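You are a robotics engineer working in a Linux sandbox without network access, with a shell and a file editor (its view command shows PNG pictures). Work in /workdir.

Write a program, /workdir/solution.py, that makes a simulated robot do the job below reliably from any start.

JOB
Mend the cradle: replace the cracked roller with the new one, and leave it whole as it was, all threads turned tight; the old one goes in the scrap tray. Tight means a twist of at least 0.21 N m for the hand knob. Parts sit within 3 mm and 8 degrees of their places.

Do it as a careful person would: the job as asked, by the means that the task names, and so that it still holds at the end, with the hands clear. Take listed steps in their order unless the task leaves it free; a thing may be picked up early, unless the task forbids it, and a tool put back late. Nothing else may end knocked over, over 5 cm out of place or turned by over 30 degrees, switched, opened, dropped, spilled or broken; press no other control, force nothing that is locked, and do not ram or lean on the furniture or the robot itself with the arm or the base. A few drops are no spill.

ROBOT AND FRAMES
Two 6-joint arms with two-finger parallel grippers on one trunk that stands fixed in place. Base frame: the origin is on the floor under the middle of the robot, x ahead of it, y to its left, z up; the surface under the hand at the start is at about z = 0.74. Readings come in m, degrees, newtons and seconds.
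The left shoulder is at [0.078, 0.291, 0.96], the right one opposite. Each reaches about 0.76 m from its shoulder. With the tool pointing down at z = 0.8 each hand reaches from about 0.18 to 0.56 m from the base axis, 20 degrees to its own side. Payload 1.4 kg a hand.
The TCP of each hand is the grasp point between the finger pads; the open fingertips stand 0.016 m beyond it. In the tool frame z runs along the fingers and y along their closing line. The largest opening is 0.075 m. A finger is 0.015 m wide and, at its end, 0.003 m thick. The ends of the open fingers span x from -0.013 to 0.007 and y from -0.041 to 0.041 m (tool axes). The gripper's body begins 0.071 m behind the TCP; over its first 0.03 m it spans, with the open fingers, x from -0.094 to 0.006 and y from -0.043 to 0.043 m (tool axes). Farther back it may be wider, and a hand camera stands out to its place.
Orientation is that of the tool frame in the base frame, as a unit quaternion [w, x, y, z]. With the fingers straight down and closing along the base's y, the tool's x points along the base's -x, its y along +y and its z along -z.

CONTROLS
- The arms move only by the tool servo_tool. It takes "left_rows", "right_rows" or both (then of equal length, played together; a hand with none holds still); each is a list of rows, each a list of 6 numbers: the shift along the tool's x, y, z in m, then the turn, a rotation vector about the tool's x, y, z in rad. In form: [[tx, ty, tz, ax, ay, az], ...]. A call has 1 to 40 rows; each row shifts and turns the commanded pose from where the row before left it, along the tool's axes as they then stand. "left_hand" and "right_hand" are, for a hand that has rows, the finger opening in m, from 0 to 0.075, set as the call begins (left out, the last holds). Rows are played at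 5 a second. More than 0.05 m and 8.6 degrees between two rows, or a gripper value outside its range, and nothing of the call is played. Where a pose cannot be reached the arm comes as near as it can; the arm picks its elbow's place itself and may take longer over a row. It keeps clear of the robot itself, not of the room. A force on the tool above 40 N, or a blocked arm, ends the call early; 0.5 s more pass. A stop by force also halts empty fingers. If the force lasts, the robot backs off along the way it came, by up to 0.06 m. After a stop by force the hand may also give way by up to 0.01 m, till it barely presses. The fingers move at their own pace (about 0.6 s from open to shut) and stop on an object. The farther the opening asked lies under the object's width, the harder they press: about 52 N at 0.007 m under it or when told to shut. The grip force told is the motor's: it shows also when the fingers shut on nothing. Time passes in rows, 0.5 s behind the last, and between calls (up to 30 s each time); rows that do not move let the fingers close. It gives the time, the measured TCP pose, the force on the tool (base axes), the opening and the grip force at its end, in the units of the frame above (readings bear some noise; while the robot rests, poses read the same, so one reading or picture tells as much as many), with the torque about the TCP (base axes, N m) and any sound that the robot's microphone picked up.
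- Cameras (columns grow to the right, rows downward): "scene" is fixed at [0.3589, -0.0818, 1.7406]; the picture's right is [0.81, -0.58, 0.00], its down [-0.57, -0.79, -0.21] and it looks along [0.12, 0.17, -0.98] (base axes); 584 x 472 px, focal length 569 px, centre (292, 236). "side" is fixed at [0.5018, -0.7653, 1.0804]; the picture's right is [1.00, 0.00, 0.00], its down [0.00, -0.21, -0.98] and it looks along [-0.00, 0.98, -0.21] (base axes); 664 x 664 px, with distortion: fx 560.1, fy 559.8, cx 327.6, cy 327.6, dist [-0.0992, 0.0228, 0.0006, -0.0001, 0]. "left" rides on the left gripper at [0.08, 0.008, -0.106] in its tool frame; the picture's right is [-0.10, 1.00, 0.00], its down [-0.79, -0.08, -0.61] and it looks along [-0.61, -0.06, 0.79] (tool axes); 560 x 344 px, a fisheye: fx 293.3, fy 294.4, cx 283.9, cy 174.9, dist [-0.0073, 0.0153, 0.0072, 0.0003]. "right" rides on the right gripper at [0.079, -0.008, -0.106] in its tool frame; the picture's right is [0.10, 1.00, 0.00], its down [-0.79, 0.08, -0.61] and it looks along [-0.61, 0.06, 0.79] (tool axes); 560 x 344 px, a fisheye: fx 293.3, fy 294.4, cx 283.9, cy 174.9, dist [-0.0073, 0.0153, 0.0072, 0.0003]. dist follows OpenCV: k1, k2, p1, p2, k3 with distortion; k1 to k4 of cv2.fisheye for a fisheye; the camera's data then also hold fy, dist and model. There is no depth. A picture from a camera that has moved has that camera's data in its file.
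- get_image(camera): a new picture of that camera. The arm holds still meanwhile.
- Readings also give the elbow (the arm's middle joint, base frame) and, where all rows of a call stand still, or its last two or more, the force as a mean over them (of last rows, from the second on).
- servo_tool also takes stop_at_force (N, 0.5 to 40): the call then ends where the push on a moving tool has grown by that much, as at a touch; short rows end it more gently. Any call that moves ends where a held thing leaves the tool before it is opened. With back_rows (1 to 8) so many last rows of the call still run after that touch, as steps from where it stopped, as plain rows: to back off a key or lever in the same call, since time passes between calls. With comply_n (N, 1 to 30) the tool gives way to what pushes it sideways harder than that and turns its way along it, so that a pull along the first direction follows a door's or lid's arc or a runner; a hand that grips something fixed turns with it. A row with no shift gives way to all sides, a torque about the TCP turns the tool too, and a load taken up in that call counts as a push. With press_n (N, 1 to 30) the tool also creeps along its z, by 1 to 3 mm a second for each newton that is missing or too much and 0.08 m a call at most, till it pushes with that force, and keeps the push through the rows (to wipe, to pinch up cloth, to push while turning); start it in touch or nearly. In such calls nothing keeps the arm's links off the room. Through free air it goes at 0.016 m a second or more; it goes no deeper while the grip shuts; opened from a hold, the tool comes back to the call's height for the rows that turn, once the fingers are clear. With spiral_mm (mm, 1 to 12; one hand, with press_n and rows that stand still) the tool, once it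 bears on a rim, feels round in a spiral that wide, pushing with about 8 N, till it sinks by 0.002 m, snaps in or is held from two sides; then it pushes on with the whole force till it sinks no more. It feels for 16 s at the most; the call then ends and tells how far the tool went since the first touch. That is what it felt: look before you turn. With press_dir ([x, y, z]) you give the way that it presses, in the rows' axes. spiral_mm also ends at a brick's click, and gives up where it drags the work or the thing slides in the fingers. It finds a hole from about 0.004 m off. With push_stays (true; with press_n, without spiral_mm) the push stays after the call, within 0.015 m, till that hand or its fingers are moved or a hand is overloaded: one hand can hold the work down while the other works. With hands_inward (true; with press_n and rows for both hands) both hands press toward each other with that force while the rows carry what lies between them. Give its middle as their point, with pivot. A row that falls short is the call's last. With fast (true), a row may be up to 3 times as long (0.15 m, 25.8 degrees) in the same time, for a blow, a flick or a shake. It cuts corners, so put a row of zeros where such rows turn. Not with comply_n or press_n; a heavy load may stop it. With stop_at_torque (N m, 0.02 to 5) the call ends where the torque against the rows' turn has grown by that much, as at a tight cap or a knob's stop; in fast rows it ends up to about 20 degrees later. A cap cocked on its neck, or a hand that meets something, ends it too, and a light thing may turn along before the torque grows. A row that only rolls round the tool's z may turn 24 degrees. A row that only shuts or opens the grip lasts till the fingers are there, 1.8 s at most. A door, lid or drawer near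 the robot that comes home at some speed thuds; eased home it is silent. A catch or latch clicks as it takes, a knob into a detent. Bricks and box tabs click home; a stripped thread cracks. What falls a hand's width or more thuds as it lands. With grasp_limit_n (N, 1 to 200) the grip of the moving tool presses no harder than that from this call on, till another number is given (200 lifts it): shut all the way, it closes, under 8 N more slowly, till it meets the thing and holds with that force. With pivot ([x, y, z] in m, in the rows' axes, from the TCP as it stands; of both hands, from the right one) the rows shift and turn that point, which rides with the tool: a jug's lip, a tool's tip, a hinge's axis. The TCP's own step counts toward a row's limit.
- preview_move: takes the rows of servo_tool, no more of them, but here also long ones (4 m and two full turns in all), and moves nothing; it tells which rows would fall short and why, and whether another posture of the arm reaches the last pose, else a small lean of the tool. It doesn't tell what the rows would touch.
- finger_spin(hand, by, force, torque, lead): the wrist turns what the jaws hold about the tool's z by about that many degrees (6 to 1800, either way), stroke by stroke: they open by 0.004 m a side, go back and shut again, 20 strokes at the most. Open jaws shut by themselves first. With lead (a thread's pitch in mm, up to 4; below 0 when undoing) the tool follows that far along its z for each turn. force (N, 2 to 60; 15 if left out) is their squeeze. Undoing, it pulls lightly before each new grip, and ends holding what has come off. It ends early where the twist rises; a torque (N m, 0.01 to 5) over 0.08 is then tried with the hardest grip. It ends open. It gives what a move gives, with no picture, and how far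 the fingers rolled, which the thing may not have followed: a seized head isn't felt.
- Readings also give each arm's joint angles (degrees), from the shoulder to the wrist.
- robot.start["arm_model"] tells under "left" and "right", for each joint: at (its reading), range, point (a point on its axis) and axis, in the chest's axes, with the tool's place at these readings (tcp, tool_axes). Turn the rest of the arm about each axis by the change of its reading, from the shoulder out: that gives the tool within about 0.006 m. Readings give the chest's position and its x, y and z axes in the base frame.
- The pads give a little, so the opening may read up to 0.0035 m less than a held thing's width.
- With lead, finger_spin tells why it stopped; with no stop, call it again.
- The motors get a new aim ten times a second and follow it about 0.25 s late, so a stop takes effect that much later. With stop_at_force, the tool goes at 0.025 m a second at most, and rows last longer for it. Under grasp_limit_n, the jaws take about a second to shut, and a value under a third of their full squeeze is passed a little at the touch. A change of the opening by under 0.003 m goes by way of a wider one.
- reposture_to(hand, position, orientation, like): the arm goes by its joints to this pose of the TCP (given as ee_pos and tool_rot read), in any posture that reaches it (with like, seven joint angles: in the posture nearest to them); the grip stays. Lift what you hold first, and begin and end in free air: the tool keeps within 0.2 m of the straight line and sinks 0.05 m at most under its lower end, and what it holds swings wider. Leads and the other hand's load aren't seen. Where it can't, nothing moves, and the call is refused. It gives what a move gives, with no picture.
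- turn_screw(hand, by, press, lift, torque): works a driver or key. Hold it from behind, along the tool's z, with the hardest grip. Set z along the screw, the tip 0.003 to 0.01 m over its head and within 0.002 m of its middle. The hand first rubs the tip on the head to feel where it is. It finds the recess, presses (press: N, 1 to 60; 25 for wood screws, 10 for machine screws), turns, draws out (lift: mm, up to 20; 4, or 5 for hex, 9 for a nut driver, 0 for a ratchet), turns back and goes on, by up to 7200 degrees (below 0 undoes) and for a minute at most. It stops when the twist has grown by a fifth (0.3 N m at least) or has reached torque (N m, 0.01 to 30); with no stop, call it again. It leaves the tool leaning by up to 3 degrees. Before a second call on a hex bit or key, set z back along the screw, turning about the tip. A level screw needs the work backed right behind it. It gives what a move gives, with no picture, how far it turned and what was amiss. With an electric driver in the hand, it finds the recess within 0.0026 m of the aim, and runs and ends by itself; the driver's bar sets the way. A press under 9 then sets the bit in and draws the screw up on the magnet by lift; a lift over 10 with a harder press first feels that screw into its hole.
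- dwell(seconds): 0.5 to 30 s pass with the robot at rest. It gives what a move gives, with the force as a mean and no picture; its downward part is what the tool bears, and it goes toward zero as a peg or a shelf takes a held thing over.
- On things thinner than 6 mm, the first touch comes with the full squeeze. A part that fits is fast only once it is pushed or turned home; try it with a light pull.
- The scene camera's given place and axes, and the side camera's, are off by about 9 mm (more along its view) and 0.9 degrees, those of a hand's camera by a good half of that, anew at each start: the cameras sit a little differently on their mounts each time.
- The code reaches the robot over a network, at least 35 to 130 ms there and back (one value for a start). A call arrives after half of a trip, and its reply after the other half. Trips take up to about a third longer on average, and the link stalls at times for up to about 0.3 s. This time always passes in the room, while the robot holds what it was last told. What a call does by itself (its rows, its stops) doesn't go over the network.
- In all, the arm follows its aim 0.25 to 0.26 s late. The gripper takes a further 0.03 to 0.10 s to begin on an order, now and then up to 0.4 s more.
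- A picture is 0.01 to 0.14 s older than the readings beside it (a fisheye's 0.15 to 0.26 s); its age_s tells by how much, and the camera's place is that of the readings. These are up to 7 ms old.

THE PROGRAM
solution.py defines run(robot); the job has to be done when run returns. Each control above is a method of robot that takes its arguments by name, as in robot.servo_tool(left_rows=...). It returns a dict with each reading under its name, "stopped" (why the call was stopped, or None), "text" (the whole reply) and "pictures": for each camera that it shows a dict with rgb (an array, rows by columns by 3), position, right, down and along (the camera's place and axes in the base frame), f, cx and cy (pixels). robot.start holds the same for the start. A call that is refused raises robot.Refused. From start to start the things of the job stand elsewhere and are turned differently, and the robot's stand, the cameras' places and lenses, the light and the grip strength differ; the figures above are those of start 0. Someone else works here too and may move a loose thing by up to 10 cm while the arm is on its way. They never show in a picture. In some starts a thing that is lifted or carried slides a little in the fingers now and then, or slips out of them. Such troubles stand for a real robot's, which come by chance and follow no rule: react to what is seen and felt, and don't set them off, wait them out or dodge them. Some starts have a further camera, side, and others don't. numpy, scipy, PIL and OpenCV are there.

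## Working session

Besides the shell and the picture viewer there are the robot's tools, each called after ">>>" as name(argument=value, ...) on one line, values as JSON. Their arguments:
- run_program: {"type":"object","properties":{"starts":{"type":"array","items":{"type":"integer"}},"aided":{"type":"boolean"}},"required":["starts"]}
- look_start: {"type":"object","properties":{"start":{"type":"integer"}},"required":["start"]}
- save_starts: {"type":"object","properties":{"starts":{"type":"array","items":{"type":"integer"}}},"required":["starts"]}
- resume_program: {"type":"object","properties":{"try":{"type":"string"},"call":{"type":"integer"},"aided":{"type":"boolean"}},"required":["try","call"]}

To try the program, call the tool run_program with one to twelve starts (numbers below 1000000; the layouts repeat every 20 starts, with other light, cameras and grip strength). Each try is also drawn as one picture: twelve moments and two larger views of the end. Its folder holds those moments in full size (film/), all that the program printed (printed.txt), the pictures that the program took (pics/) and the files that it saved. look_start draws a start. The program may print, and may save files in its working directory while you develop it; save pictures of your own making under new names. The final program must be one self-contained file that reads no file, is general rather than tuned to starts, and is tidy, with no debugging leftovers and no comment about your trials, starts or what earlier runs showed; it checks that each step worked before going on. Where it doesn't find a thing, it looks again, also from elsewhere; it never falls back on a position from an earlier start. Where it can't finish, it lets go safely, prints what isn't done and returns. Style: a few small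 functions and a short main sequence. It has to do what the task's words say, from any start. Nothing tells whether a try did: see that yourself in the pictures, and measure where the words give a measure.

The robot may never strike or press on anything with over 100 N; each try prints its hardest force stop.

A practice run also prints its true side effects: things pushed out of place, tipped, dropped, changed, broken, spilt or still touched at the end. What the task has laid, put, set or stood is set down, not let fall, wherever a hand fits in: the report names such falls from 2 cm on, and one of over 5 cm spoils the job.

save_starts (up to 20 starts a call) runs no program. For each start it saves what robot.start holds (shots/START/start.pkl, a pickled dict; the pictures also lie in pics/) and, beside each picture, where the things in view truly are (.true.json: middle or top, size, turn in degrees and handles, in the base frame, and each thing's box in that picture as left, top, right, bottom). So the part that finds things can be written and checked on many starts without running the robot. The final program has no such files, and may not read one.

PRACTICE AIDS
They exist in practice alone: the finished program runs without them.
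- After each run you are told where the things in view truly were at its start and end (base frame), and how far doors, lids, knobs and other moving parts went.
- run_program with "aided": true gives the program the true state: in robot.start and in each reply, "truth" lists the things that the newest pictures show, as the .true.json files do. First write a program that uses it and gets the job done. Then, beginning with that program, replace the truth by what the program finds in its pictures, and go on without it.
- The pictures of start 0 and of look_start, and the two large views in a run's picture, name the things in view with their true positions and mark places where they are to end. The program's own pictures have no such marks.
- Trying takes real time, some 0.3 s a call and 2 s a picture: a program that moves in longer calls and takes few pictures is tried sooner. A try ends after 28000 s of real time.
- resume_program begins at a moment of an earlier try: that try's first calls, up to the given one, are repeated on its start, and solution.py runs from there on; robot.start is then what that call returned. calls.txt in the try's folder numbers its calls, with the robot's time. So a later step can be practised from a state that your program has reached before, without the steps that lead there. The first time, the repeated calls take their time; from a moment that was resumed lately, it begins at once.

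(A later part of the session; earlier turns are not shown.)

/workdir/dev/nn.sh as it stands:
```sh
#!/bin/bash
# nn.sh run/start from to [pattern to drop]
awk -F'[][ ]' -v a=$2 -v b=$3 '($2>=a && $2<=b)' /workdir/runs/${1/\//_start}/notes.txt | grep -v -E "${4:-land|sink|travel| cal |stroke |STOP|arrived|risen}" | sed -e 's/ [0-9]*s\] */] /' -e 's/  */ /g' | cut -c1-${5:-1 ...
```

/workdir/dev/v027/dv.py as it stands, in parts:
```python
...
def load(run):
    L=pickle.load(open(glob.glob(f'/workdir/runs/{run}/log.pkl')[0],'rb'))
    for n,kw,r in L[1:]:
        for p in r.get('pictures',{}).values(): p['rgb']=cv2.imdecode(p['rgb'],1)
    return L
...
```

```bash
cd /workdir/dev; ./nn.sh 028/106 432 605 "land|travel|arrived|risen" 190
```

```text
[432] look cracked roller 0.66 93 [ 0.72 -2.93 0.99 0.24 0.59 -0.15]
[432] STEP put_back
[432] plan carry the new roller to its place 1.1
[432] take new roller right [-0. 3.04 5.47] tool z [ 0.25 0.05 -0.97] | truth-me [-21. 14.] yaw 1 foot 0.740 tilt 0
[438] look new roller 0.97 98 [-0.41 6.05 2.23 -0.13 0.67 0.48]
[442] look new roller 0.96 95 [-0.47 -0.13 -0.28 -0.01 0.04 -0.03]
[444] width 0.0306 | truth-me [-20. 9.] yaw 0 foot 0.740 tilt 0
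[448] hand new roller 0.97 58 [ 0.1 0.14 -0.45 0.01 -0.11 0.13]
[448] lifted | truth-me [-20. 8.] yaw 0 foot 0.771 tilt 1
[448] plan put the new roller there 0.5
[453] hand new roller 0.85 60 [ 0.12 -0.01 -0.31 -0. 0.23 -0.01]
[453] look cradle 0.95 435 [ 0.52 0.49 -0.07 0.17 -0. -0.06]
[459] hand new roller 0.90 60 [ 0.05 -0.04 -0.24 0.07 -0.32 0.03]
[459] look cradle 0.96 428 [ 0.3 -0.26 0.06 0.01 0.02 -0.02]
[463] hand new roller 0.95 58 [ 0. 0.06 0.24 -0.21 0.31 -0.15]
[463] look cradle 0.94 424 [-0.1 -0.19 0.01 -0.03 0.01 -0.05]
[464] above [ 0.41 0.1 19.2 0.22 -0.01 -0.11] true [-0.3 -1. 17.5] yaw 0 tilt 1
[470] sink [6.04 3.37 4.03 4.25 1.08 0.17]
[472] hand new roller 0.82 36 [-0. 0.07 0.13 -0.07 -0.29 -0.01]
[472] look cradle 0.88 435 [-0.47 1.45 -0.63 0.05 0.15 0.29]
[472] down [0.1 1.35] true [-0.3 -1. -0.5] yaw 0 tilt 1
[475] put [-0.3 -1. -0.5] yaw 0 tilt 2
[475] STEP put_back
[475] plan carry the keeper frame to its place 0.6
[475] take keeper frame right [ 1. -74. 30.5] tool z [-0.01 0.02 -1. ] | truth-me [-19. 3.] yaw 0 foot 0.740 tilt 0
[480] look keeper frame 0.90 335 [-1.35 0.81 -0.56 0.33 -0.11 0.05]
[484] look keeper frame 0.90 315 [ 0.06 -0.46 0.38 0.03 0.1 -0.02]
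[488] width 0.0078 | truth-me [-18. 4.] yaw 0 foot 0.740 tilt 0
[493] hand keeper frame 0.85 289 [ 1.47 -0.38 -0.15 0.43 -0.26 -0.21]
[493] lifted | truth-me [-20. 5.] yaw 0 foot 0.773 tilt 1
[493] plan put the keeper frame there 0.0
[494] sync0 [-0.8 -1.3 -2.4 -0.33 0.15 0. ]
[499] hand keeper frame 0.69 287 [-1.61 0.37 2.52 -0.84 -0.72 -0.62]
[499] look cradle 0.96 430 [ 2.02 -1.77 1.37 0.24 0.14 -0.19]
[506] hand keeper frame 0.62 288 [-0.36 -0.16 0.38 0.04 -0. 0. ]
[506] look cradle 0.94 481 [-2.53 0.47 0.41 0.21 0.2 0.16]
[509] hand keeper frame 0.70 291 [-1.09 -0.07 0.41 0.11 0.14 0.14]
[509] look cradle 0.97 427 [ 0.14 0.33 -0.01 0.08 0.11 -0.06]
[510] above [-0.26 -0.71 25.41 0.15 0.16 -0.02] true [ 3.5 1. 30. ] yaw 0 tilt 1
[515] sink [3.47 6.09 1.65 1.39 0.85]
[517] hand keeper frame 0.72 293 [-0.71 -0.37 -0.49 0.22 0.03 0.23]
[517] look cradle 0.92 306 [-0.56 0.28 -0.87 -0.07 -0.2 -0.04]
[517] down [15.52 14.61] true [ 4.7 1.6 19. ] yaw 0 tilt 2
[518] spiral None ["right joints allow a turn about the tool's z of: [30.0, -200.0]", 'the right tool went since the first touch: [-0.002, 0.0045, -0.0012]']
[521] hand keeper frame 0.71 291 [ 0.42 0.06 -0.13 -0.25 -0.16 -0.05]
[521] look cradle 0.92 293 [-1.93 -0.16 1.05 -0.15 -0.03 0.21]
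[521] down [15.49 15.04] true [10.1 2. 19. ] yaw -1 tilt 2
[527] hand keeper frame 0.64 287 [ 1.58 0.07 -0.44 -0.27 -0.25 -0.28]
[527] look cradle 0.97 443 [ 2.01 -0.27 0.02 0.05 0.23 -0.07]
[530] hand keeper frame 0.66 290 [-1.06 0.16 0.4 0.15 0.19 0.14]
[530] look cradle 0.96 487 [ 0.18 0.04 0.14 0.11 -0.07 -0.05]
[534] hand keeper frame 0.67 292 [-0.91 -0.08 0.52 0.12 0.08 0.11]
[534] look cradle 0.95 483 [-0.14 -0.13 -0.18 -0.03 -0.02 0.08]
[539] above [ 0.7 -0.77 24.27 -0.16 -0.16 0.02] true [ 4.4 0.7 29. ] yaw 0 tilt 0
[543] sink [3.64 5.26 1.74 0.43]
[545] hand keeper frame 0.88 289 [ 3.15 -0.24 -2.85 0.81 0.43 0.44]
[545] look cradle 0.93 311 [-0.29 0.18 -0.59 0.05 -0.09 -0.13]
[545] down [18.04 18.88] true [ 5.4 0.4 19. ] yaw 0 tilt 1
[546] spiral None ["right joints allow a turn about the tool's z of: [30.0, -200.0]", 'the right tool went since the first touch: [0.0008, -0.0024, -0.0025]']
[550] hand keeper frame 0.75 291 [-3.47 -0.02 2.06 -0.82 -1.1 -0.2 ]
[550] look cradle 0.91 307 [-1.42 -0.35 0.22 -0.18 0.19 0.13]
[550] down [15.73 15.31] true [ 3.5 1. 19. ] yaw -1 tilt 2
[556] hand keeper frame 0.64 289 [ 1.49 -0.04 -1.21 -0.69 -0.13 -0.23]
[556] look cradle 0.97 468 [ 1.71 0.54 0.52 -0. -0.1 0.07]
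[559] hand keeper frame 0.69 289 [-0.12 0.12 0.59 0.2 -0.03 -0.04]
[559] look cradle 0.96 502 [ 0.02 -0.07 -0.32 0.11 0.08 -0.1 ]
[563] hand keeper frame 0.66 290 [-0.23 -0.03 0.45 0.11 -0.09 -0.04]
[563] look cradle 0.98 439 [-0.59 -0.11 -0.12 0.03 -0.06 0.08]
[565] above [-1.33 4.16 23.96 0.06 0.32 -0. ] true [ 8.8 1.3 28. ] yaw 0 tilt 1
[569] sink [2.83 6.13 0.75 0.27]
[571] hand keeper frame 0.71 293 [-0.73 -0.07 0.08 0.16 0.06 0.13]
[571] look cradle 0.95 309 [ 0.05 -0.17 -0.37 -0.11 -0.19 -0.02]
[571] down [15.26 14.95] true [ 7.9 1.6 19. ] yaw 0 tilt 2
[572] spiral None ["right joints allow a turn about the tool's z of: [30.0, -200.0]", 'the right tool went since the first touch: [-0.0024, 0.0041, -0.002]']
[576] hand keeper frame 0.70 286 [ 2.57 0.65 -0.01 0.35 -0.53 -0.42]
[576] look cradle 0.95 277 [-1.7 -0.46 0.36 -0.14 0.21 0.08]
[576] down [17.01 15.19] true [12.6 3.3 19. ] yaw 0 tilt 3
[578] sync0 [-0.2 0. 2.1 0. 0. 0. ]
[582] hand keeper frame 0.67 286 [-0.45 -0.36 -0.31 -0.42 0.14 0.1 ]
[582] look cradle 0.96 377 [ 2.17 -0.61 0.02 -0.07 -0.27 -0.02]
[586] hand keeper frame 0.67 290 [-1.41 -0.23 0.4 -0.01 0.22 0.15]
[586] look cradle 0.96 410 [ 0. 1.53 0.41 0.31 0.21 -0.14]
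[591] hand keeper frame 0.72 292 [-0.74 -0.06 0.03 -0.05 0.08 0.11]
[591] look cradle 0.97 421 [-0.22 -0.06 0. -0.05 -0.04 0.07]
[592] above [ 0.86 -3.55 24. -0.09 0.04 0.17] true [ 1.3 0.6 28. ] yaw 0 tilt 1
[596] sink [3.07 5.08 2.28 0.3 ]
[598] hand keeper frame 0.73 293 [-0.25 0.06 0.02 0.25 -0.02 0.08]
[598] look cradle 0.93 306 [-0.67 -0.02 -0.88 0.11 0.15 -0.02]
[598] down [15.86 14.44] true [ 1.6 1.6 19. ] yaw 0 tilt 1
[599] spiral None ["right joints allow a turn about the tool's z of: [30.0, -200.0]", 'the right tool went since the first touch: [-0.0009, 0.0041, -0.0021]']
[602] hand keeper frame 0.72 293 [-0.29 0.06 0.01 0.14 0.11 0.05]
[602] look cradle 0.93 301 [-1.29 -0.23 0.49 -0.22 -0.05 0.08]
[602] down [15.45 15.48] true [ 5.7 1.3 19. ] yaw 0 tilt 3
[603] TROUBLE the keeper frame does not go into its place
[603] STEP put_back
[605] plan put the keeper frame aside 3.4
```

```bash
cd /workdir/dev; ./nn.sh 028/109 790 1046 "find|travel|sync|risen|arrived|look new|spiral" 130
```

```text
[793] sink [ 5.12 10.37 0.18 0.62]
[796] laid new roller dz -1.2 | truth-me [-0. 7.] yaw 0 foot 0.735 tilt 104
[808] plan carry the new roller to its place 2.2
[808] take new roller right [-0. 4.29 4.83] tool z [ 0.21 0.37 -0.91] | truth-me [1. 7.] yaw 0 foot 0.735 tilt 104
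[817] land [-1.51 0.03 -2.62 0.01 0.43 0.09] q3 72
[820] land [ 0.87 0.28 0.92 -0.03 -0.06 -0.15] q3 71
[821] width 0.0305 | truth-me [5. 5.] yaw 0 foot 0.735 tilt 103
[823] land [-5.91 -2.43 -7.08 -0.48 1.27 -0.01] q3 69
[824] land [-1.26 -0.3 -2.49 -0.26 0.33 -0.03] q3 69
[826] hand new roller 0.95 58 [-0.26 0. 0.41 0.15 -0.15 0.08]
[826] lifted | truth-me [3. 6.] yaw -2 foot 0.766 tilt 103
[826] plan put the new roller there 1.2
[831] hand new roller 0.79 58 [ 0.13 0.06 -0.37 -0.02 0.11 0.02]
[831] look cradle 0.96 372 [-0.26 2.83 0.67 0.31 -0.72 -0.09]
[832] land [-3.81 -2.46 -8.04 -0.52 1.12 0.15] q3 52
[833] land [ 0.81 0.28 5.01 0.27 -0.15 0.27] q3 51
[835] hand new roller 0.79 58 [-0.06 -0.03 0.13 -0. 0.05 -0.01]
[835] look cradle 0.96 363 [ 0.39 -0.72 -0.04 -0.03 0.06 -0.13]
[836] land [-1.41 -0.64 -4.68 -0.3 0.46 -0.19] q3 52
[837] land [-1.02 -0.58 -3.5 -0.23 0.25 -0.14] q3 53
[838] land [ 1.33 0.46 4.85 0.26 -0.21 0.06] q3 52
[839] land [ 0.55 0.39 2.02 0.16 -0. 0.01] q3 52
[841] hand new roller 0.95 58 [ 0.04 0. 0.07 0.02 -0.09 0.01]
[841] look cradle 0.89 412 [-0.02 0.13 -0.07 0.05 0.09 0.03]
[842] land [ 0. -0.16 1.39 0.08 -0.12 -0.11] q3 55
[842] above [ 0.02 -0.16 20.4 0.08 -0.12 -0.11] true [-0.5 -1.3 19.5] yaw 2 tilt 109
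[846] sink [2.71 4.48 0.54 0.22]
[848] hand new roller 0.90 40 [-0.1 0.05 0.2 0.03 -0.3 0.04]
[848] look cradle 0.83 430 [-1.31 0.64 -0.81 -0.11 0.16 0.08]
[848] down [13.43 12.5 ] true [-0.5 -1.3 11.5] yaw 2 tilt 109
[849] STOP stopped in row 3 (right hand): it sank and bears again, or is held from two sides; the commanded pose is now the measur
[852] hand new roller 0.75 35 [ 0.2 0.08 -0.43 0.15 -3.85 0.12]
[852] look cradle 0.83 441 [ 0.01 0.71 0.94 0.08 -0.1 0.09]
[852] down [13.1 3.26] true [-1.4 -1.7 7.5] yaw 13 tilt 109
[858] hand new roller 0.76 55 [-0.01 -0.07 -0.05 -0.05 0.01 -0.07]
[858] look cradle 0.98 365 [ 1.57 -1.45 0.24 -0.01 -0.11 -0.11]
[859] land [ 0.56 1.84 -1.23 0.15 -0.43 -0.01] q3 38
[862] hand new roller 0.93 55 [ 0.01 -0.06 0.03 0.24 -0.19 0.12]
[862] look cradle 0.90 402 [-0.3 0.35 -0.13 0.03 -0.07 -0.03]
[863] land [ 0.23 -0.21 2.25 0.04 -0.08 0.09] q3 38
[865] hand new roller 0.93 55 [ 0.01 -0.02 0.01 0.09 -0.01 0.05]
[865] look cradle 0.90 425 [-0.21 -0.41 -0.21 -0.02 0.13 0.03]
[866] land [-1.46 -1.63 -1.74 -0.04 0.42 -0.3 ] q3 43
[867] land [-0.7 -0.42 -1.21 -0.12 -0.06 0.23] q3 42
[868] land [ 1.89 0.9 4.65 0.5 -0.25 -0.1 ] q3 41
[869] land [-3.12 -1.33 -5.39 -0.8 0.6 0.01] q3 42
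[870] land [-0.15 -0.35 -1.6 -0.13 0.11 -0. ] q3 42
[870] above [-0.16 -0.36 17.39 -0.13 0.11 -0. ] true [-0.5 -1.3 15.5] yaw 1 tilt 109
[874] sink [0.49 3.39 0.32 0.37]
[876] hand new roller 0.85 40 [ 0.09 0.01 -0.16 -0.07 0.03 -0.04]
[876] look cradle 0.83 412 [-0.7 0.31 -0.81 -0.08 0.14 -0.04]
[876] down [14.14 13.27] true [-1. -2.6 12.5] yaw 3 tilt 109
[877] STOP stopped in row 3 (right hand): it sank and bears again, or is held from two sides; the commanded pose is now the measur
[881] hand new roller 0.80 36 [ 0.4 0.11 -0.23 0.06 -3.37 0.1 ]
[881] look cradle 0.85 419 [-0.05 0.08 0.93 0.02 -0.06 0.09]
[881] down [13.85 5.61] true [-1.4 -1.7 8.5] yaw 12 tilt 109
[887] hand new roller 0.93 55 [-0.27 -0.07 0.11 0.08 -0.05 0.01]
[887] look cradle 0.92 423 [ 1.21 -0.16 -0.26 0.04 -0.26 0.02]
[888] land [ 1.12 0.15 -0.14 0.86 -0.68 0.25] q3 28
[890] hand new roller 0.95 55 [-0.06 -0. 0.13 0.02 -0.04 0.01]
[890] look cradle 0.92 429 [ 0.21 -0.02 0.14 -0.01 0.1 -0.07]
[891] land [-0.58 -0.26 -6.88 -0.69 -0.3 -0.08] q3 25
[892] land [-0.13 -1.31 -0.35 0.34 0.02 -0.09] q3 26
[894] hand new roller 0.95 55 [ 0. -0.01 -0.01 -0.07 0.16 -0.06]
[894] look cradle 0.88 423 [-0.25 0.14 -0.39 -0.01 0.11 0.02]
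[895] land [-1.17 -2.34 14.23 -0.16 0.17 -0.27] q3 29
[896] land [-0.87 -1.36 13.21 -0.9 -0.45 -0.3 ] q3 27
[897] land [-0.15 -0.4 12.33 -0.01 -0.03 -0.2 ] q3 28
[897] TROUBLE something is in the way of the right hand
[897] STEP put_back
[899] plan put the new roller aside 1.8
[905] land [ 6.32 0.1 7.76 0.21 -0.59 0.04] q3 55
[906] land [ 2.29 0.1 0.39 0.18 0.03 -0.19] q3 57
[912] sink [1.35 6.3 2.25 3.63 0.66 0.49]
[915] laid new roller dz -2.3 | truth-me [4. 5.] yaw 0 foot 0.735 tilt 101
[927] plan carry the new roller to its place 2.2
[927] take new roller right [-0. 4.29 4.83] tool z [ 0.21 0.37 -0.91] | truth-me [1. 7.] yaw 0 foot 0.735 tilt 101
[937] land [ 0.8 -0.69 2.34 -0.09 -0.16 -0.14] q3 68
[940] land [-1.02 0.91 -1.07 0.18 0.34 0.29] q3 66
[941] width 0.0308 | truth-me [3. 6.] yaw 0 foot 0.735 tilt 101
[943] land [-4.57 -2.17 -7.87 -0.35 1.05 -0.23] q3 64
[944] land [-2.44 -1. -3.63 -0.27 0.49 0.09] q3 64
[946] hand new roller 0.95 60 [ 0.34 0.05 0.02 0.22 -0.12 0.13]
[946] lifted | truth-me [3. 6.] yaw -2 foot 0.765 tilt 101
[946] plan put the new roller there 1.4
[951] hand new roller 0.75 60 [ 0.14 0.03 -0.22 0.08 0.1 0.06]
[951] look cradle 0.96 404 [-0.07 2.75 1.35 0.36 -0.65 -0.09]
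[952] land [-1.94 -0.55 -1.9 -0.39 0.52 -0.08] q3 41
[955] hand new roller 0.87 60 [ 0. -0.01 0.08 -0.06 -0.12 -0.03]
[955] look cradle 0.95 413 [-0.32 -0.59 -0.91 -0.11 0.12 -0.03]
[956] land [-1.87 -1.61 -2. -0.43 0.65 -0.02] q3 42
[957] land [-0.64 -0.57 -0.56 0.09 0.2 -0.03] q3 43
[959] hand new roller 0.95 61 [ 0.02 -0.03 -0.05 0.11 0.02 0.05]
[959] look cradle 0.91 410 [-0.02 0.25 0.12 0.04 0. -0.06]
[960] land [ 5.04 8.3 10.77 2.09 -1.3 0.45] q3 45
[961] land [ 4.43 6.84 9.48 2.13 -0.89 0.51] q3 45
[962] land [ 4.24 6.78 8.59 1.77 -1.06 0.56] q3 45
[962] TROUBLE something is in the way of the right hand
[962] STEP put_back
[964] plan put the new roller aside 2.2
[969] land [ 2.08 0.31 1.44 -0.19 -0.72 -0.01] q3 70
[974] sink [1.71 5.3 5.5 0.66 0.52]
[977] laid new roller dz -0.2 | truth-me [3. 4.] yaw 0 foot 0.735 tilt 101
[990] plan carry the new roller to its place 2.2
[990] take new roller right [-0. 4.29 4.83] tool z [ 0.21 0.37 -0.91] | truth-me [0. 7.] yaw 0 foot 0.735 tilt 101
[999] land [-0.34 -0.23 -0.19 -0.04 -0.08 -0.03] q3 70
[1002] land [ 0.25 -0.48 0.56 -0.12 -0.13 -0.12] q3 69
[1003] width 0.0305 | truth-me [4. 6.] yaw 1 foot 0.735 tilt 101
[1005] land [ -5.03 -2.19 -10.01 -0.39 1.31 0.07] q3 67
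[1006] land [-2.46 -0.07 -2.26 -0.21 0.56 -0.02] q3 66
[1008] hand new roller 0.93 58 [-0.21 0.13 0.49 -0.32 -0.33 -0.11]
[1008] lifted | truth-me [3. 5.] yaw -3 foot 0.767 tilt 101
[1008] plan put the new roller there 1.2
[1015] hand new roller 0.84 58 [ 0.08 0.02 -0.39 0.02 0.26 0.02]
[1015] look cradle 0.96 382 [-0.22 2.47 0.56 0.29 -0.63 -0.17]
[1016] land [-3.36 -2.04 -4.86 -0.41 1.01 0.04] q3 52
[1017] land [ 0.51 0.88 3.78 0.26 -0.24 0.2 ] q3 52
[1020] hand new roller 0.81 57 [-0.02 -0.06 0.13 0.06 -0.23 0. ]
[1020] look cradle 0.96 365 [ 0.42 -0.17 0.03 0. 0.02 -0.05]
[1021] land [ 0.4 0.53 0.32 0.06 -0.22 -0.26] q3 53
[1023] hand new roller 0.93 57 [ 0.01 0.02 0.08 -0. 0.02 0.01]
[1023] look cradle 0.87 419 [-0.29 0.06 0.06 -0.03 0.05 0.02]
[1024] land [ 2.81 5.42 10.48 1.51 -0.57 0.32] q3 54
[1025] land [ 2.64 4.94 8.26 1.22 -0.7 0.44] q3 54
[1026] land [ 1.96 4.81 6.56 0.94 -0.79 0.15] q3 55
[1027] land [ 1.8 3.25 4.45 1. -0.41 0.24] q3 55
[1027] TROUBLE something is in the way of the right hand
[1029] plan put the new roller aside 2.1
[1034] land [ 1.48 -0.44 1.66 -0.13 -0.34 -0.07] q3 71
[1038] sink [2.95 7.29 0.52 0.44]
[1041] laid new roller dz 2.4 | truth-me [4. 5.] yaw 0 foot 0.735 tilt 101
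```

```bash
cd /workdir/dev; cat ovs.py; python ovs.py 1.5 2 028/106:493 028/106:499 028/106:509 028/106:545
```

```text
# python ovs.py scale cols run:call run:call ...
exec(open('/workdir/dev/dv.py').read())
sc=float(sys.argv[1]); ims=[]; C={}
for a in sys.argv[3:]:
    run,n=a.split(':'); n=int(n); run=run.replace('/','_start')
    if run not in C: C={run:(pickle.load(open(f'/workdir/runs/{run}/log.pkl','rb')),pickle.load(open(f'/workdir/runs/{run}/fits.pkl','rb')))}
    L,F=C[run]
    while not L[n][2].get('pictures'): n-=1
    p=list(L[n][2]['pictures'].values())[0]; im=cv2.imdecode(p['rgb'],1)[...,::-1]; k0=344/im.shape[0]; s=sc*k0; im=cv2.resize(im,None,fx=s,fy=s,interpolation=cv2.INTER_CUBIC)
    for k,(m,uv) in enumerate([f for f in F if f[0]==n]):
        for u in uv: cv2.circle(im,tuple(((u+.5)*s*16-8).astype(int)),12,[(0,0,255),(255,255,0)][k%2],-1,cv2.LINE_AA,4)
    W,H=int(560*sc),int(344*sc); o=np.zeros((H,W,3),np.uint8); o[:min(H,im.shape[0]),:min(W,im.shape[1])]=im[:H,:W]
    ims.append(cv2.putText(o,f'{run[9:]}:{n}',(5,15),0,.6,(0,0,255),2))
grid(ims,int(sys.argv[2]))
```

View /workdir/v/a.png

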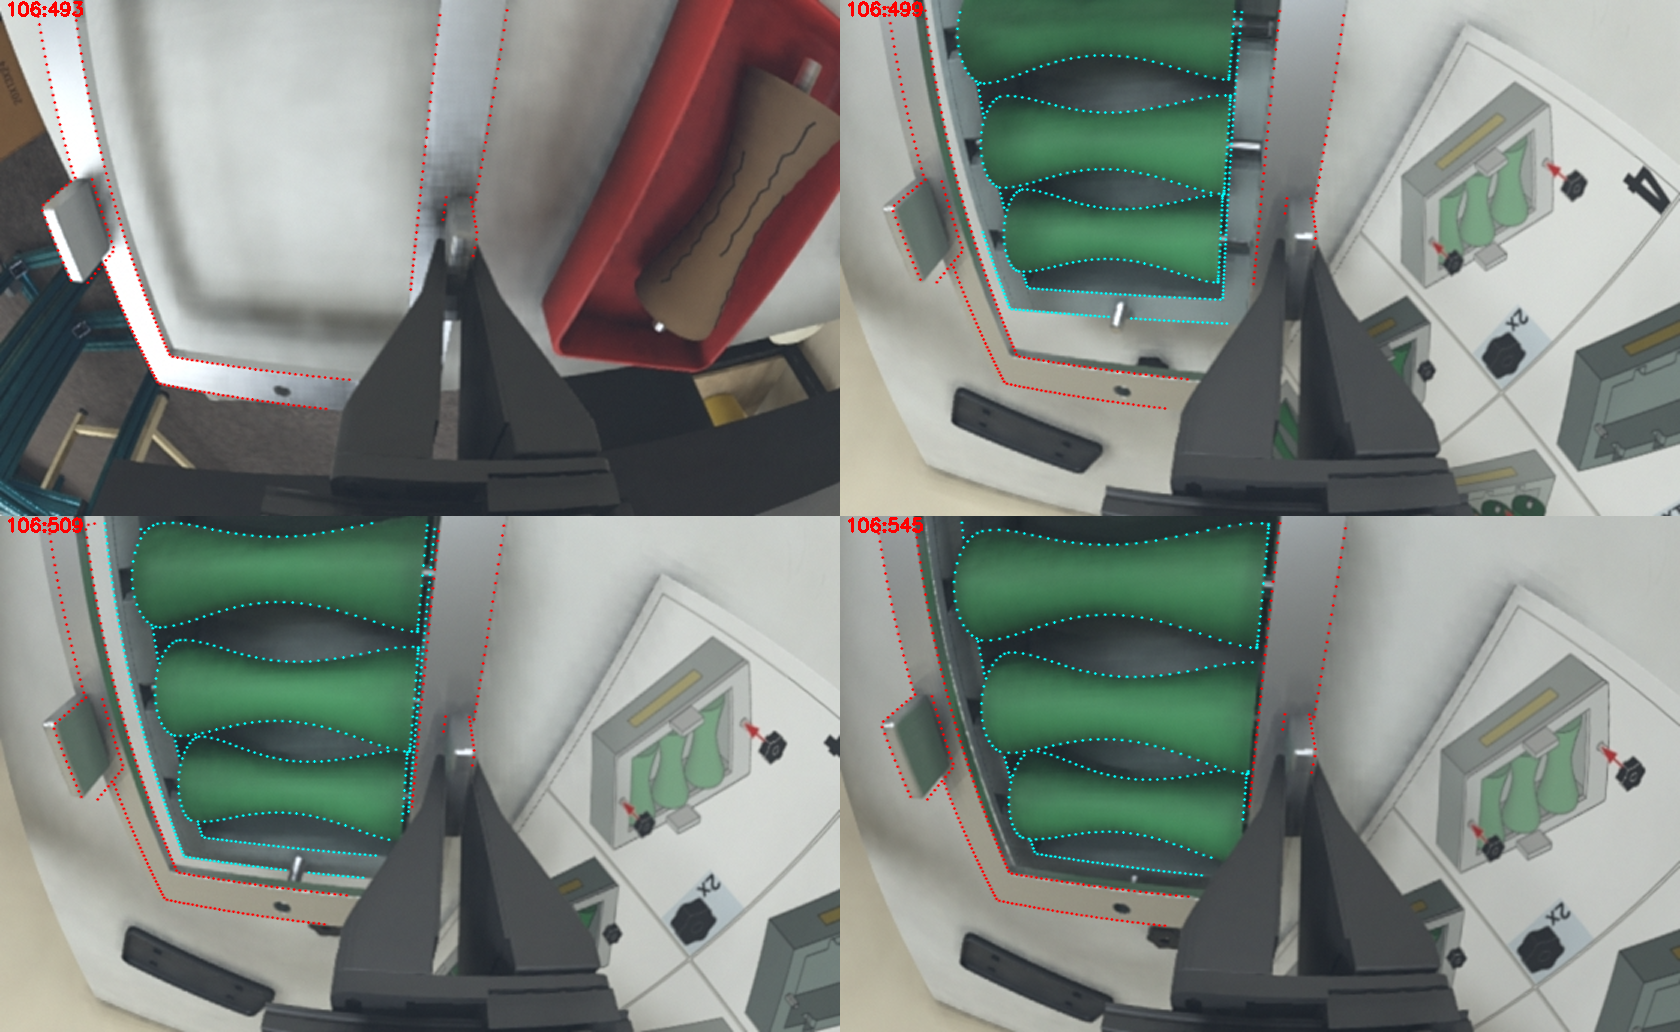

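```bash
cd /workdir/dev; cat hb.py; cat dv.py; python ovs.py 1.5 2 028/109:691 028/109:768 028/109:773 028/109:959
```

```text
# bench state of a run at a call, with the run's own code
from hz import *
import numpy as np,os
os.chdir('/tmp')
def state(run,upto):
    run=run.replace('/','_start')
    g=boot(f'/workdir/runs/{run}/solution.py'); B=[]
    init=g.Bench.__init__
    def new(s,r): init(s,r); B.append(s)
    g.Bench.__init__=new
    replay(g,run,upto); return g,B[0]
for _f in('head','geo','chain','arm','shapes','fitting','things','top'): exec(open(f'/workdir/dev/{_f}.py').read())
import pickle,glob,time,sys,json
np.set_printoptions(precision=2,suppress=True,linewidth=220)
def qp(r,s):
    q=r[s+'_tool_rot']; T=shift(*r[s+'_ee_pos']); T[:3,:3]=Rotation.from_quat(q[1:]+q[:1]).as_matrix(); return T
def draw(view,rgb,parts,hiding=(),sc=2,im=None,col=(0,0,255)):
    if im is None: im=cv2.resize(rgb[...,::-1],None,fx=sc,fy=sc,interpolation=cv2.INTER_CUBIC)
    for p in parts:
        if not p.paint: continue
        P,_=visible_outline(view,p,list(parts)+list(hiding))
        for u in view.pixels(P): cv2.circle(im,tuple(((u+.5)*sc*16-8).astype(int)),11,col,-1,cv2.LINE_AA,4)
    return im
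def grid(ims,cols,name='/workdir/v/a.png'):
    ims=list(ims); H=max(i.shape[0] for i in ims); W=max(i.shape[1] for i in ims)
    ims=[np.pad(i,((0,H-i.shape[0]),(0,W-i.shape[1]),(0,0))) for i in ims]
    while len(ims)%cols: ims.append(ims[0]*0)
    cv2.imwrite(name,np.vstack([np.hstack(ims[i:i+cols]) for i in range(0,len(ims),cols)]))
def load(run):
    L=pickle.load(open(glob.glob(f'/workdir/runs/{run}/log.pkl')[0],'rb'))
    for n,kw,r in L[1:]:
        for p in r.get('pictures',{}).values(): p['rgb']=cv2.imdecode(p['rgb'],1)
    return L
def shots(L):
    last=L[0][2]
    for i,(t,kw,r) in enumerate(L):
        if 'left_ee_pos' in r: last=r
        if i:
            for c,p in r.get('pictures',{}).items(): yield i,c,p,last,r.get('truth')
def err(A, B): return np.r_[(A[:3, 3] - B[:3, 3]) * 1000, np.degrees(rotvec(A @ inverse(B)))]
def history(L,side):
    """true commanded posture (assuming it starts at the first reading) and readings"""
    ch=Chain(L[0][2],side); C=qp(L[0][2],side); q=ch.rest.copy(); c=q.copy(); out=[]
    for i,(n,kw,r) in enumerate(L):
        if kw.get(side+'_rows'):
            for row in kw[side+'_rows']:
                C=C@pose(row[:3],row[3:]); c=ch.solve(C,c,beyond=1)[0]
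            q=ch.solve(qp(r,side),np.radians(r[side+'_joint angles'])[JOINTS],beyond=1)[0]
            if r['stopped']: C=qp(r,side); c=q
            out.append((i,np.degrees(c),np.degrees(q),np.array(r[side+'_joint angles'])[JOINTS],len(kw[side+'_rows']),r))
    return out
def plot(x,y,cols=None,line=True,W=300,H=170,step=1):
    im=np.full((H,W,3),255,np.uint8); x=np.array(x,float);y=np.array(y,float)
    f=lambda v,a,n:(v-a.min())/max(np.ptp(a),1e-9)*(n-30)+15
    for g in np.arange(np.ceil(y.min()/step),y.max()/step)*step:
        yy=int(H-f(g,y,H)); cv2.line(im,(0,yy),(W,yy),(210,210,210)); cv2.putText(im,'%g'%g,(0,yy),0,.35,(0,0,0))
    P=np.c_[f(x,x,W),H-f(y,y,H)].astype(np.int32)
    if line: cv2.polylines(im,[P],False,(120,120,120),1,cv2.LINE_AA)
    for i,p in enumerate(P): cv2.circle(im,tuple(map(int,p)),2,(0,0,0) if cols is None else cols[i],-1)
    cv2.rectangle(im,(0,0),(W-1,H-1),(0,0,0)); return im
```

View /workdir/v/a.png

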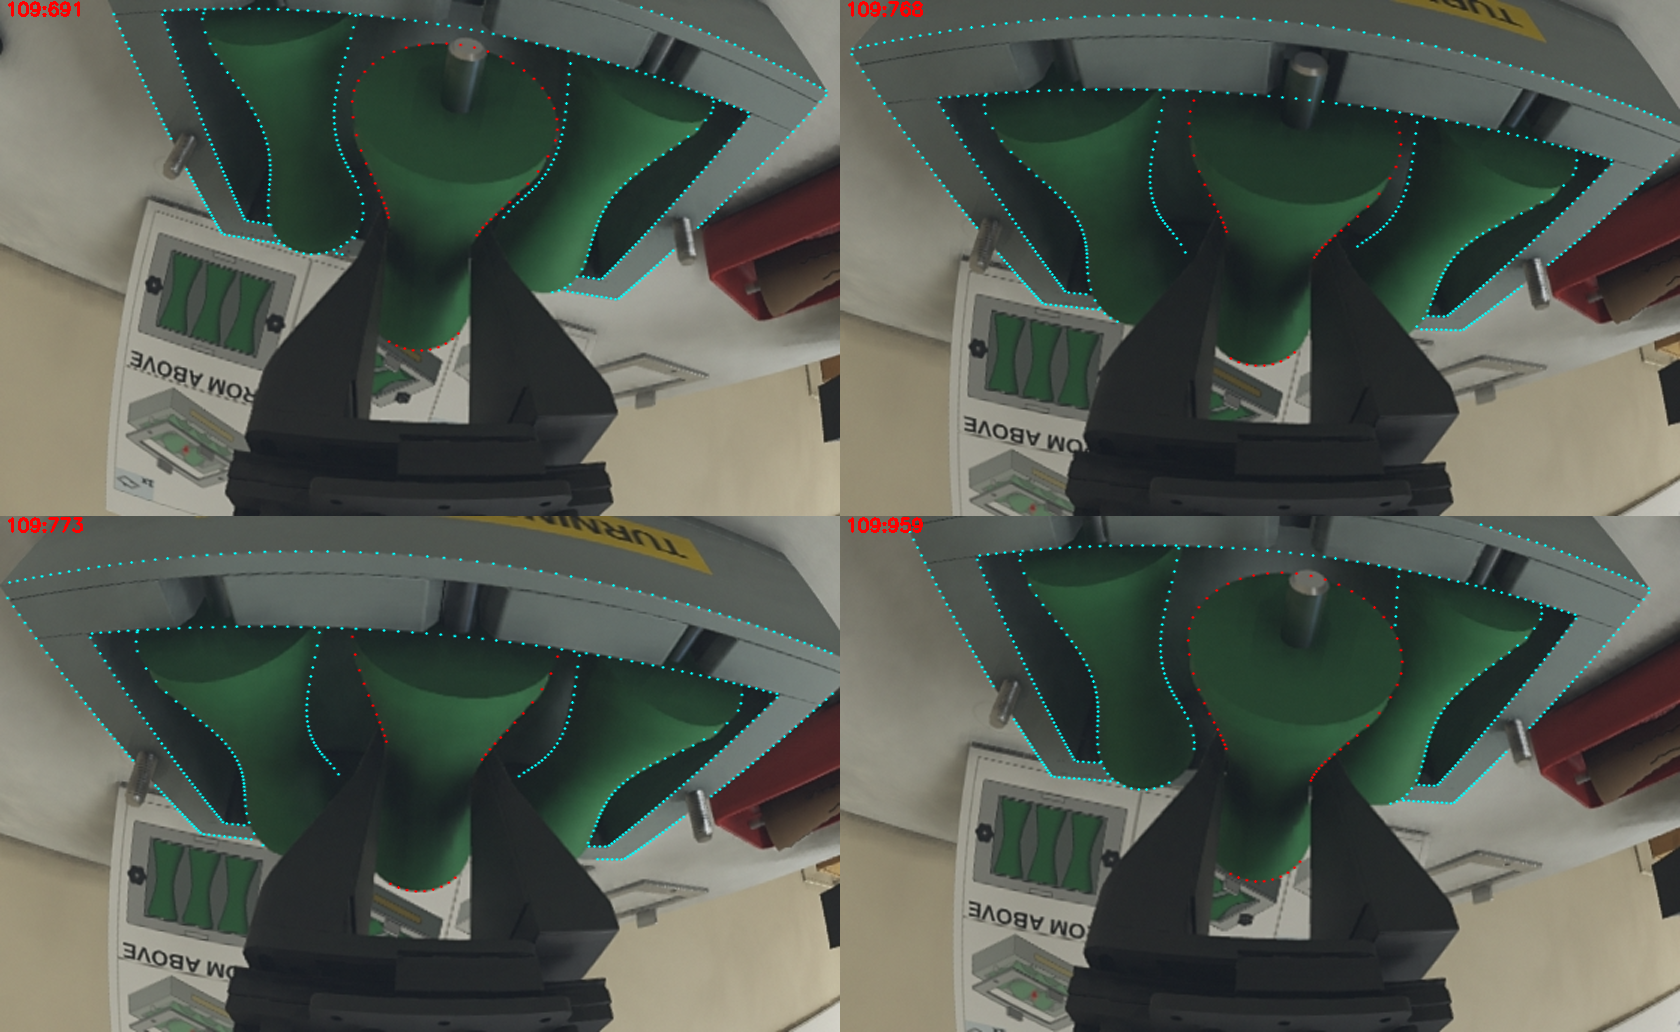

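```bash
cd /workdir/dev; cat d4.py; python d4.py 028/109 right 686 695; python d4.py 028/109 right 759 770;  python d4.py 028/109 right 957 963; python - <<'E'
import pickle
L=pickle.load(open('/workdir/runs/028_start109/log.pkl','rb'))
print(L[0][2]['arm_model']['right']['range'])
print(L[692][2]['text'][:1500])
E
```

```text
import pickle,sys,numpy as np
np.set_printoptions(precision=1,suppress=True,linewidth=200)
L=pickle.load(open(f'/workdir/runs/{sys.argv[1].replace("/","_start")}/log.pkl','rb')); s=sys.argv[2]
for n in range(int(sys.argv[3]),int(sys.argv[4])):
    name,kw,r=L[n]
    if s+'_ee_pos' in r:
        extra=[x for x in r['text'].split('\n') if ':' not in x[:26] and x.strip()]
        print(n,name[:5],len(kw.get(s+'_rows',[])),np.round(kw['like'],0)[[0,1,3,4,5,6]] if 'like' in kw else '',np.array(r[s+'_joint angles'])[[0,1,3,4,5,6]],(np.array(r[s+'_ee_pos'])*1000).round(),np.round(r[s+'_wrist_force']),r['stopped'] or '',' '.join(extra)[:130])
687 servo 9  [ 39.6  58.4  52.2  43.2  84.1 -24.7] [497.  60. 834.] [-2. -2. -1.]  right joints allow a turn about the tool's z of: [140.0, -90.0]
688 servo 9  [ 39.6  58.4  51.   43.2  84.  -24.6] [501.  64. 840.] [-0. -0. -1.]  right joints allow a turn about the tool's z of: [140.0, -90.0]
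689 servo 8  [ 39.7  58.4  52.3  42.6  84.  -24.7] [498.  62. 834.] [ 2. -0.  0.]  right joints allow a turn about the tool's z of: [140.0, -90.0]
690 dwell 0  [ 39.7  58.4  52.3  42.6  84.  -24.7] [498.  62. 834.] [1. 0. 0.]  
692 servo 7  [ 39.8  58.8  53.3  39.9  83.7 -24.7] [500.  67. 828.] [ 0. -1.  2.]  right joints allow a turn about the tool's z of: [140.0, -90.0]
693 servo 7  [ 39.6  58.9  53.5  39.6  83.2 -24.9] [501.  67. 827.] [ 1. -1.  5.]  right joints allow a turn about the tool's z of: [140.0, -90.0]
694 servo 7  [ 39.8  58.9  53.6  39.   83.5 -24.7] [501.  69. 827.] [-0. -1.  7.]  right joints allow a turn about the tool's z of: [140.0, -90.0]
760 servo 8  [ 37.9  64.3  45.8  46.   78.4 -24.3] [500.  62. 811.] [ 0. -1.  0.]  right joints allow a turn about the tool's z of: [140.0, -90.0]
761 servo 9  [ 37.9  64.1  46.   45.9  78.5 -24.1] [500.  62. 811.] [-1. -2. -0.]  right joints allow a turn about the tool's z of: [140.0, -90.0]
762 servo 2  [ 37.9  64.5  46.   45.6  78.5 -24.1] [500.  62. 808.] [0. 1. 0.]  right joints allow a turn about the tool's z of: [140.0, -90.0]
763 servo 2  [ 37.9  64.5  46.7  44.9  78.5 -24.1] [500.  62. 805.] [-2. -2.  1.]  right joints allow a turn about the tool's z of: [140.0, -90.0]
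764 servo 2  [ 37.9  65.1  45.8  45.6  78.5 -24.1] [500.  62. 804.] [-6. -8.  4.]  right joints allow a turn about the tool's z of: [140.0, -90.0]
765 servo 2  [ 37.9  65.1  45.7  45.6  78.6 -24.1] [500.  62. 803.] [-4. -5.  3.]  right joints allow a turn about the tool's z of: [140.0, -90.0]
766 dwell 0  [ 37.9  65.2  45.7  45.6  78.6 -24.1] [500.  62. 803.] [-4. -6.  4.]  
767 dwell 0  [ 37.9  65.2  45.7  45.6  78.6 -24.1] [500.  62. 803.] [-4. -5.  4.]  
769 servo 3  [ 37.8  65.8  45.6  45.3  78.8 -24.1] [500.  61. 798.] [0. 1. 1.] stopped in row 3 (right hand): it sank and bears again, or is held from two sides; the commanded pose is now the measured one right joints allow a turn about the tool's z of: [140.0, -90.0] the right tool went since the first touch: [0.0001, -0.0005, -0.00
957 servo 9  [ 37.9  63.5  42.9  50.   78.4 -24.2] [498.  61. 830.] [-2. -2.  0.]  right joints allow a turn about the tool's z of: [140.0, -90.0]
958 dwell 0  [ 37.9  63.5  42.9  50.   78.5 -24.1] [498.  61. 830.] [-2. -2. -1.]  
960 servo 8  [ 38.   64.   44.7  45.3  77.5 -24.2] [504.  70. 820.] [1. 0. 5.]  right joints allow a turn about the tool's z of: [140.0, -90.0]
961 servo 7  [ 37.8  64.   44.9  45.4  77.2 -24.3] [503.  69. 819.] [-3. -2.  5.]  right joints allow a turn about the tool's z of: [140.0, -90.0]
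962 servo 7  [ 38.   64.1  44.9  45.4  77.6 -24.4] [503.  68. 818.] [-1. -1.  6.]  right joints allow a turn about the tool's z of: [140.0, -90.0]
[[-148.0, 173.0], [-88.0, 118.0], [0.0, 0.0], [2.0, 175.0], [-88.0, 88.0], [2.0, 178.0], [-118.0, 118.0]]
time_s: 1203.9
left_ee_pos: [0.0981, 0.519, 1.0282]
left_tool_rot: [0.02, -0.64, 0.768, 0.012]
left_wrist_force: [0.5, 0.3, -0.9]
left_wrist_torque: [0.01, 0.01, 0.02]
left_gripper_width: 0.0465
left_finger_force: 0.0
left_joint angles: [-80.3, -2.8, 0.0, 95.9, 84.2, 89.6, -0.8]
left_elbow: [0.0614, 0.307, 1.2244]
right_ee_pos: [0.5005, 0.0666, 0.8282]
right_tool_rot: [0.232, -0.528, 0.812, 0.085]
right_wrist_force: [0.0, -0.9, 1.6]
right_wrist_torque: [0.13, -0.01, 0.12]
right_gripper_width: 0.0294
right_finger_force: 52.5
right_joint angles: [39.8, 58.8, 0.0, 53.3, 39.9, 83.7, -24.7]
right_elbow: [0.2473, -0.1425, 1.0974]
right joints allow a turn about the tool's z of: [140.0, -90.0]
chest position: [0.0, -0.0, 0.9599]
chest axes: [[1.0, 0.0, 0.0], [0.0, 1.0, 0.0], [0.0, 0.0, 1.0]]
```

View /workdir/runs/028_start109/film.png

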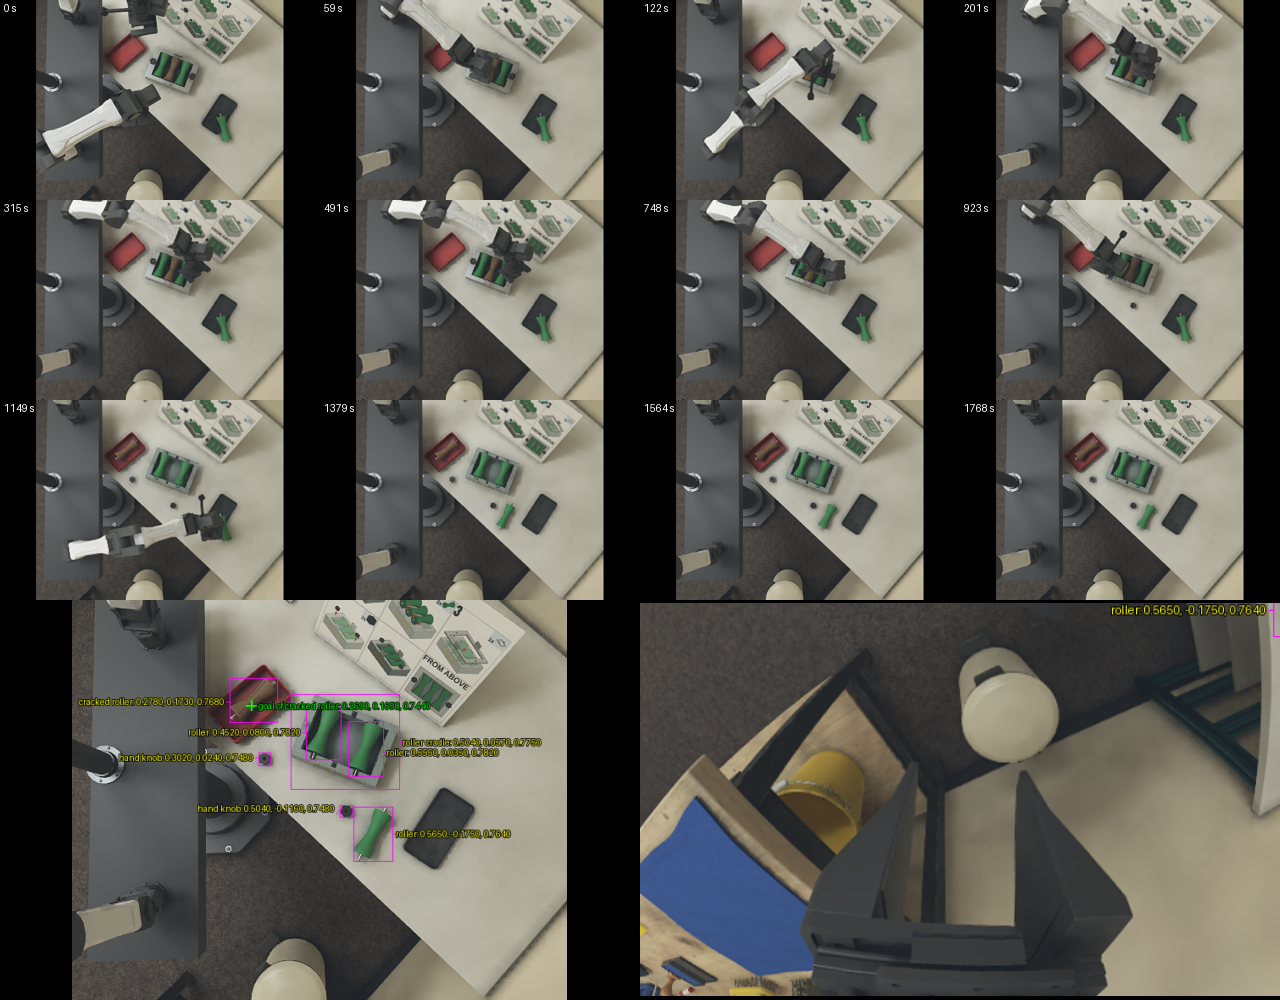

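```bash
cd /workdir/dev; ./nn.sh 028/100 60 129 "zzz|find (cradle|scrap|hand|keeper)" 150; ls /workdir/runs | sed 's/_start.*//' | uniq -c | tr '\n' ' '
```

```text
[64] travel right [917.13 0. 60. ] [468.37 12.42 890. ]
[66] sync [-1.2 -0.3 -2.3 -0.03 0.33 0.19]
[69] travel right [915.94 0. 60. ] [507.99 20.5 890. ]
[73] cal 0.95 [-12.87 16.81 3.9 3.24 0.96 -1.3 ]
[73] cal 0.88 [-0.82 -0.23 1.1 0.09 0.12 -0.06]
[73] cal 0.85 [-0.96 1.39 0.21 0.38 0.16 0.14]
[73] cal 0.98 [-0.89 -0.29 -1.43 0.19 -0.05 0.35]
[73] cal 0.86 [-1.63 -0.37 -1.79 -0.32 0.23 -0.01]
[73] cal 0.74 [-0.47 -1.51 0.73 -0.55 -0.05 -0.06]
[73] calib right 6 2.0 [-0.69 -0.77 0.83 -1.43 -2.75 1.46] [12.28 -2.06 0.17]
[73] STEP draw_tray_out
[73] STEP keep_room
[73] plan put the keeper frame aside 2.9
[73] STEP lay_out
[73] direct 5.9
[73] plan reach the new roller 4.3
[73] take new roller right [ 5.01 18.69 5.57] tool z [ 0.71 0.51 -0.49] | truth-me [-13. 4.] yaw -0 foot 0.740 tilt 0
[74] travel right [906.32 0. 30. ] [ 703.17 -115. 798.32]
[78] look new roller 0.87 54 [-2.81 -2.07 -1.03 -0.17 0.08 -0.56]
[79] land [-1.36 -3.03 -3.13 0.2 0.5 -0.5 ] q3 67
[83] look new roller 0.98 41 [-0.26 0.88 0.28 0.14 -0.06 0.16]
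[84] land [ 0.27 -0. -0.54 0.03 0.06 -0.23] q3 53
[85] width 0.0 | truth-me [ 37. -16.] yaw 0 foot 0.731 tilt 122
[85] TROUBLE the fingers are not on the new roller
[85] STEP lay_out
[90] travel right [859.46 0. 30. ] [ 98.2 -516.76 1020. ]
[94] find new roller 0.03 0.30 z 23 | truth-me [23. 6.] yaw -67 foot 0.731 tilt 122
[94] find new roller 0.4 1.80 z 23 | truth-me [-13. 4.] yaw -0 foot 0.731 tilt 122
[94] direct 11.7
[94] plan reach the new roller 10.2
[94] take new roller right [ 6.52 31.28 4.74] tool z [ 0.81 0.4 -0.42] | truth-me [-13. 4.] yaw -0 foot 0.731 tilt 122
[95] travel right [817.61 0. 29.06] [ 737.63 -140.11 793.61]
[99] look new roller 0.98 99 [-4.09 -1.81 -0.21 -0.27 0.12 -0.9 ]
[100] land [-1.28 -1.57 -1.64 -0.25 0.36 0.01] q3 59
[103] look new roller 0.77 52 [ 0.2 0.29 -0.28 0.16 -0.07 0.16]
[104] land [ 1.89 -0.09 1.73 0.02 -0.76 -0.03] q3 38
[105] land [-1.31 1.44 1.1 0.13 0.13 0.01] q3 40
[106] land [ 0.53 -0.2 1.38 -0.13 0.11 0.22] q3 38
[107] width 0.0381 | truth-me [-6. 5.] yaw 1 foot 0.730 tilt 124
[108] risen [ -9.26 -2.57 -28.51 -0.62 3.56 -0.32]
[109] land [ -9.18 -3.3 -26.53 -0.92 3.93 -0.34] q3 42
[110] land [-2.63 -2.77 -7.89 -0.29 1.4 -0.1 ] q3 42
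[111] land [-2.45 -0.28 -7.21 0.03 0.88 -0.04] q3 42
[116] hand new roller 0.95 43 [ 0.84 -0.17 2.66 -0.85 -1.21 -0.29]
[116] lifted | truth-me [-9. 4.] yaw 1 foot 0.754 tilt 125
[116] plan bring the new roller nearer 4.8
[117] travel right [902.9 0. 29.18] [412.01 -83.6 804.43]
[118] STOP stopped in row 11 (right hand): the held thing left the tool; the commanded pose is now the measured one
[119] short [ 27.65 -33.74 70.4 16.98 49.57 136.04]
[119] TROUBLE the right arm stopped in row 11 (right hand): the held thing left the tool; the commanded pose is now the measured one
[119] STEP lay_out
[123] travel right [1042.2 0. 30. ] [ 98.2 -516.76 1020. ]
[127] find new roller 0.03 0.37 z 23 | truth-me [-17. -50.] yaw 73 foot 0.730 tilt 124
[127] find new roller 0.4 1.78 z 23 | truth-me [-13. 5.] yaw -0 foot 0.730 tilt 124
[127] direct inf
[127] TROUBLE no hand can reach the new roller
[127] STEP lay_out
[128] find new roller 0.03 1.79 z 23 | truth-me [-13. 5.] yaw -0 foot 0.730 tilt 124
[128] direct inf
[128] TROUBLE no hand can reach the new roller
[128] STEP lay_out
[129] find new roller 0.03 1.80 z 23 | truth-me [-13. 5.] yaw -0 foot 0.730 tilt 124
[129] direct inf
[129] TROUBLE no hand can reach the new roller
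      1 002       1 003       1 004       1 005       3 006      12 007       2 008       4 009       1 010       1 011       4 012      10 013       1 014       1 015      12 016       2 017       8 019      12 020      12 021       4 022      12 023      12 024      12 025       6 026       6 027      12 028 
```

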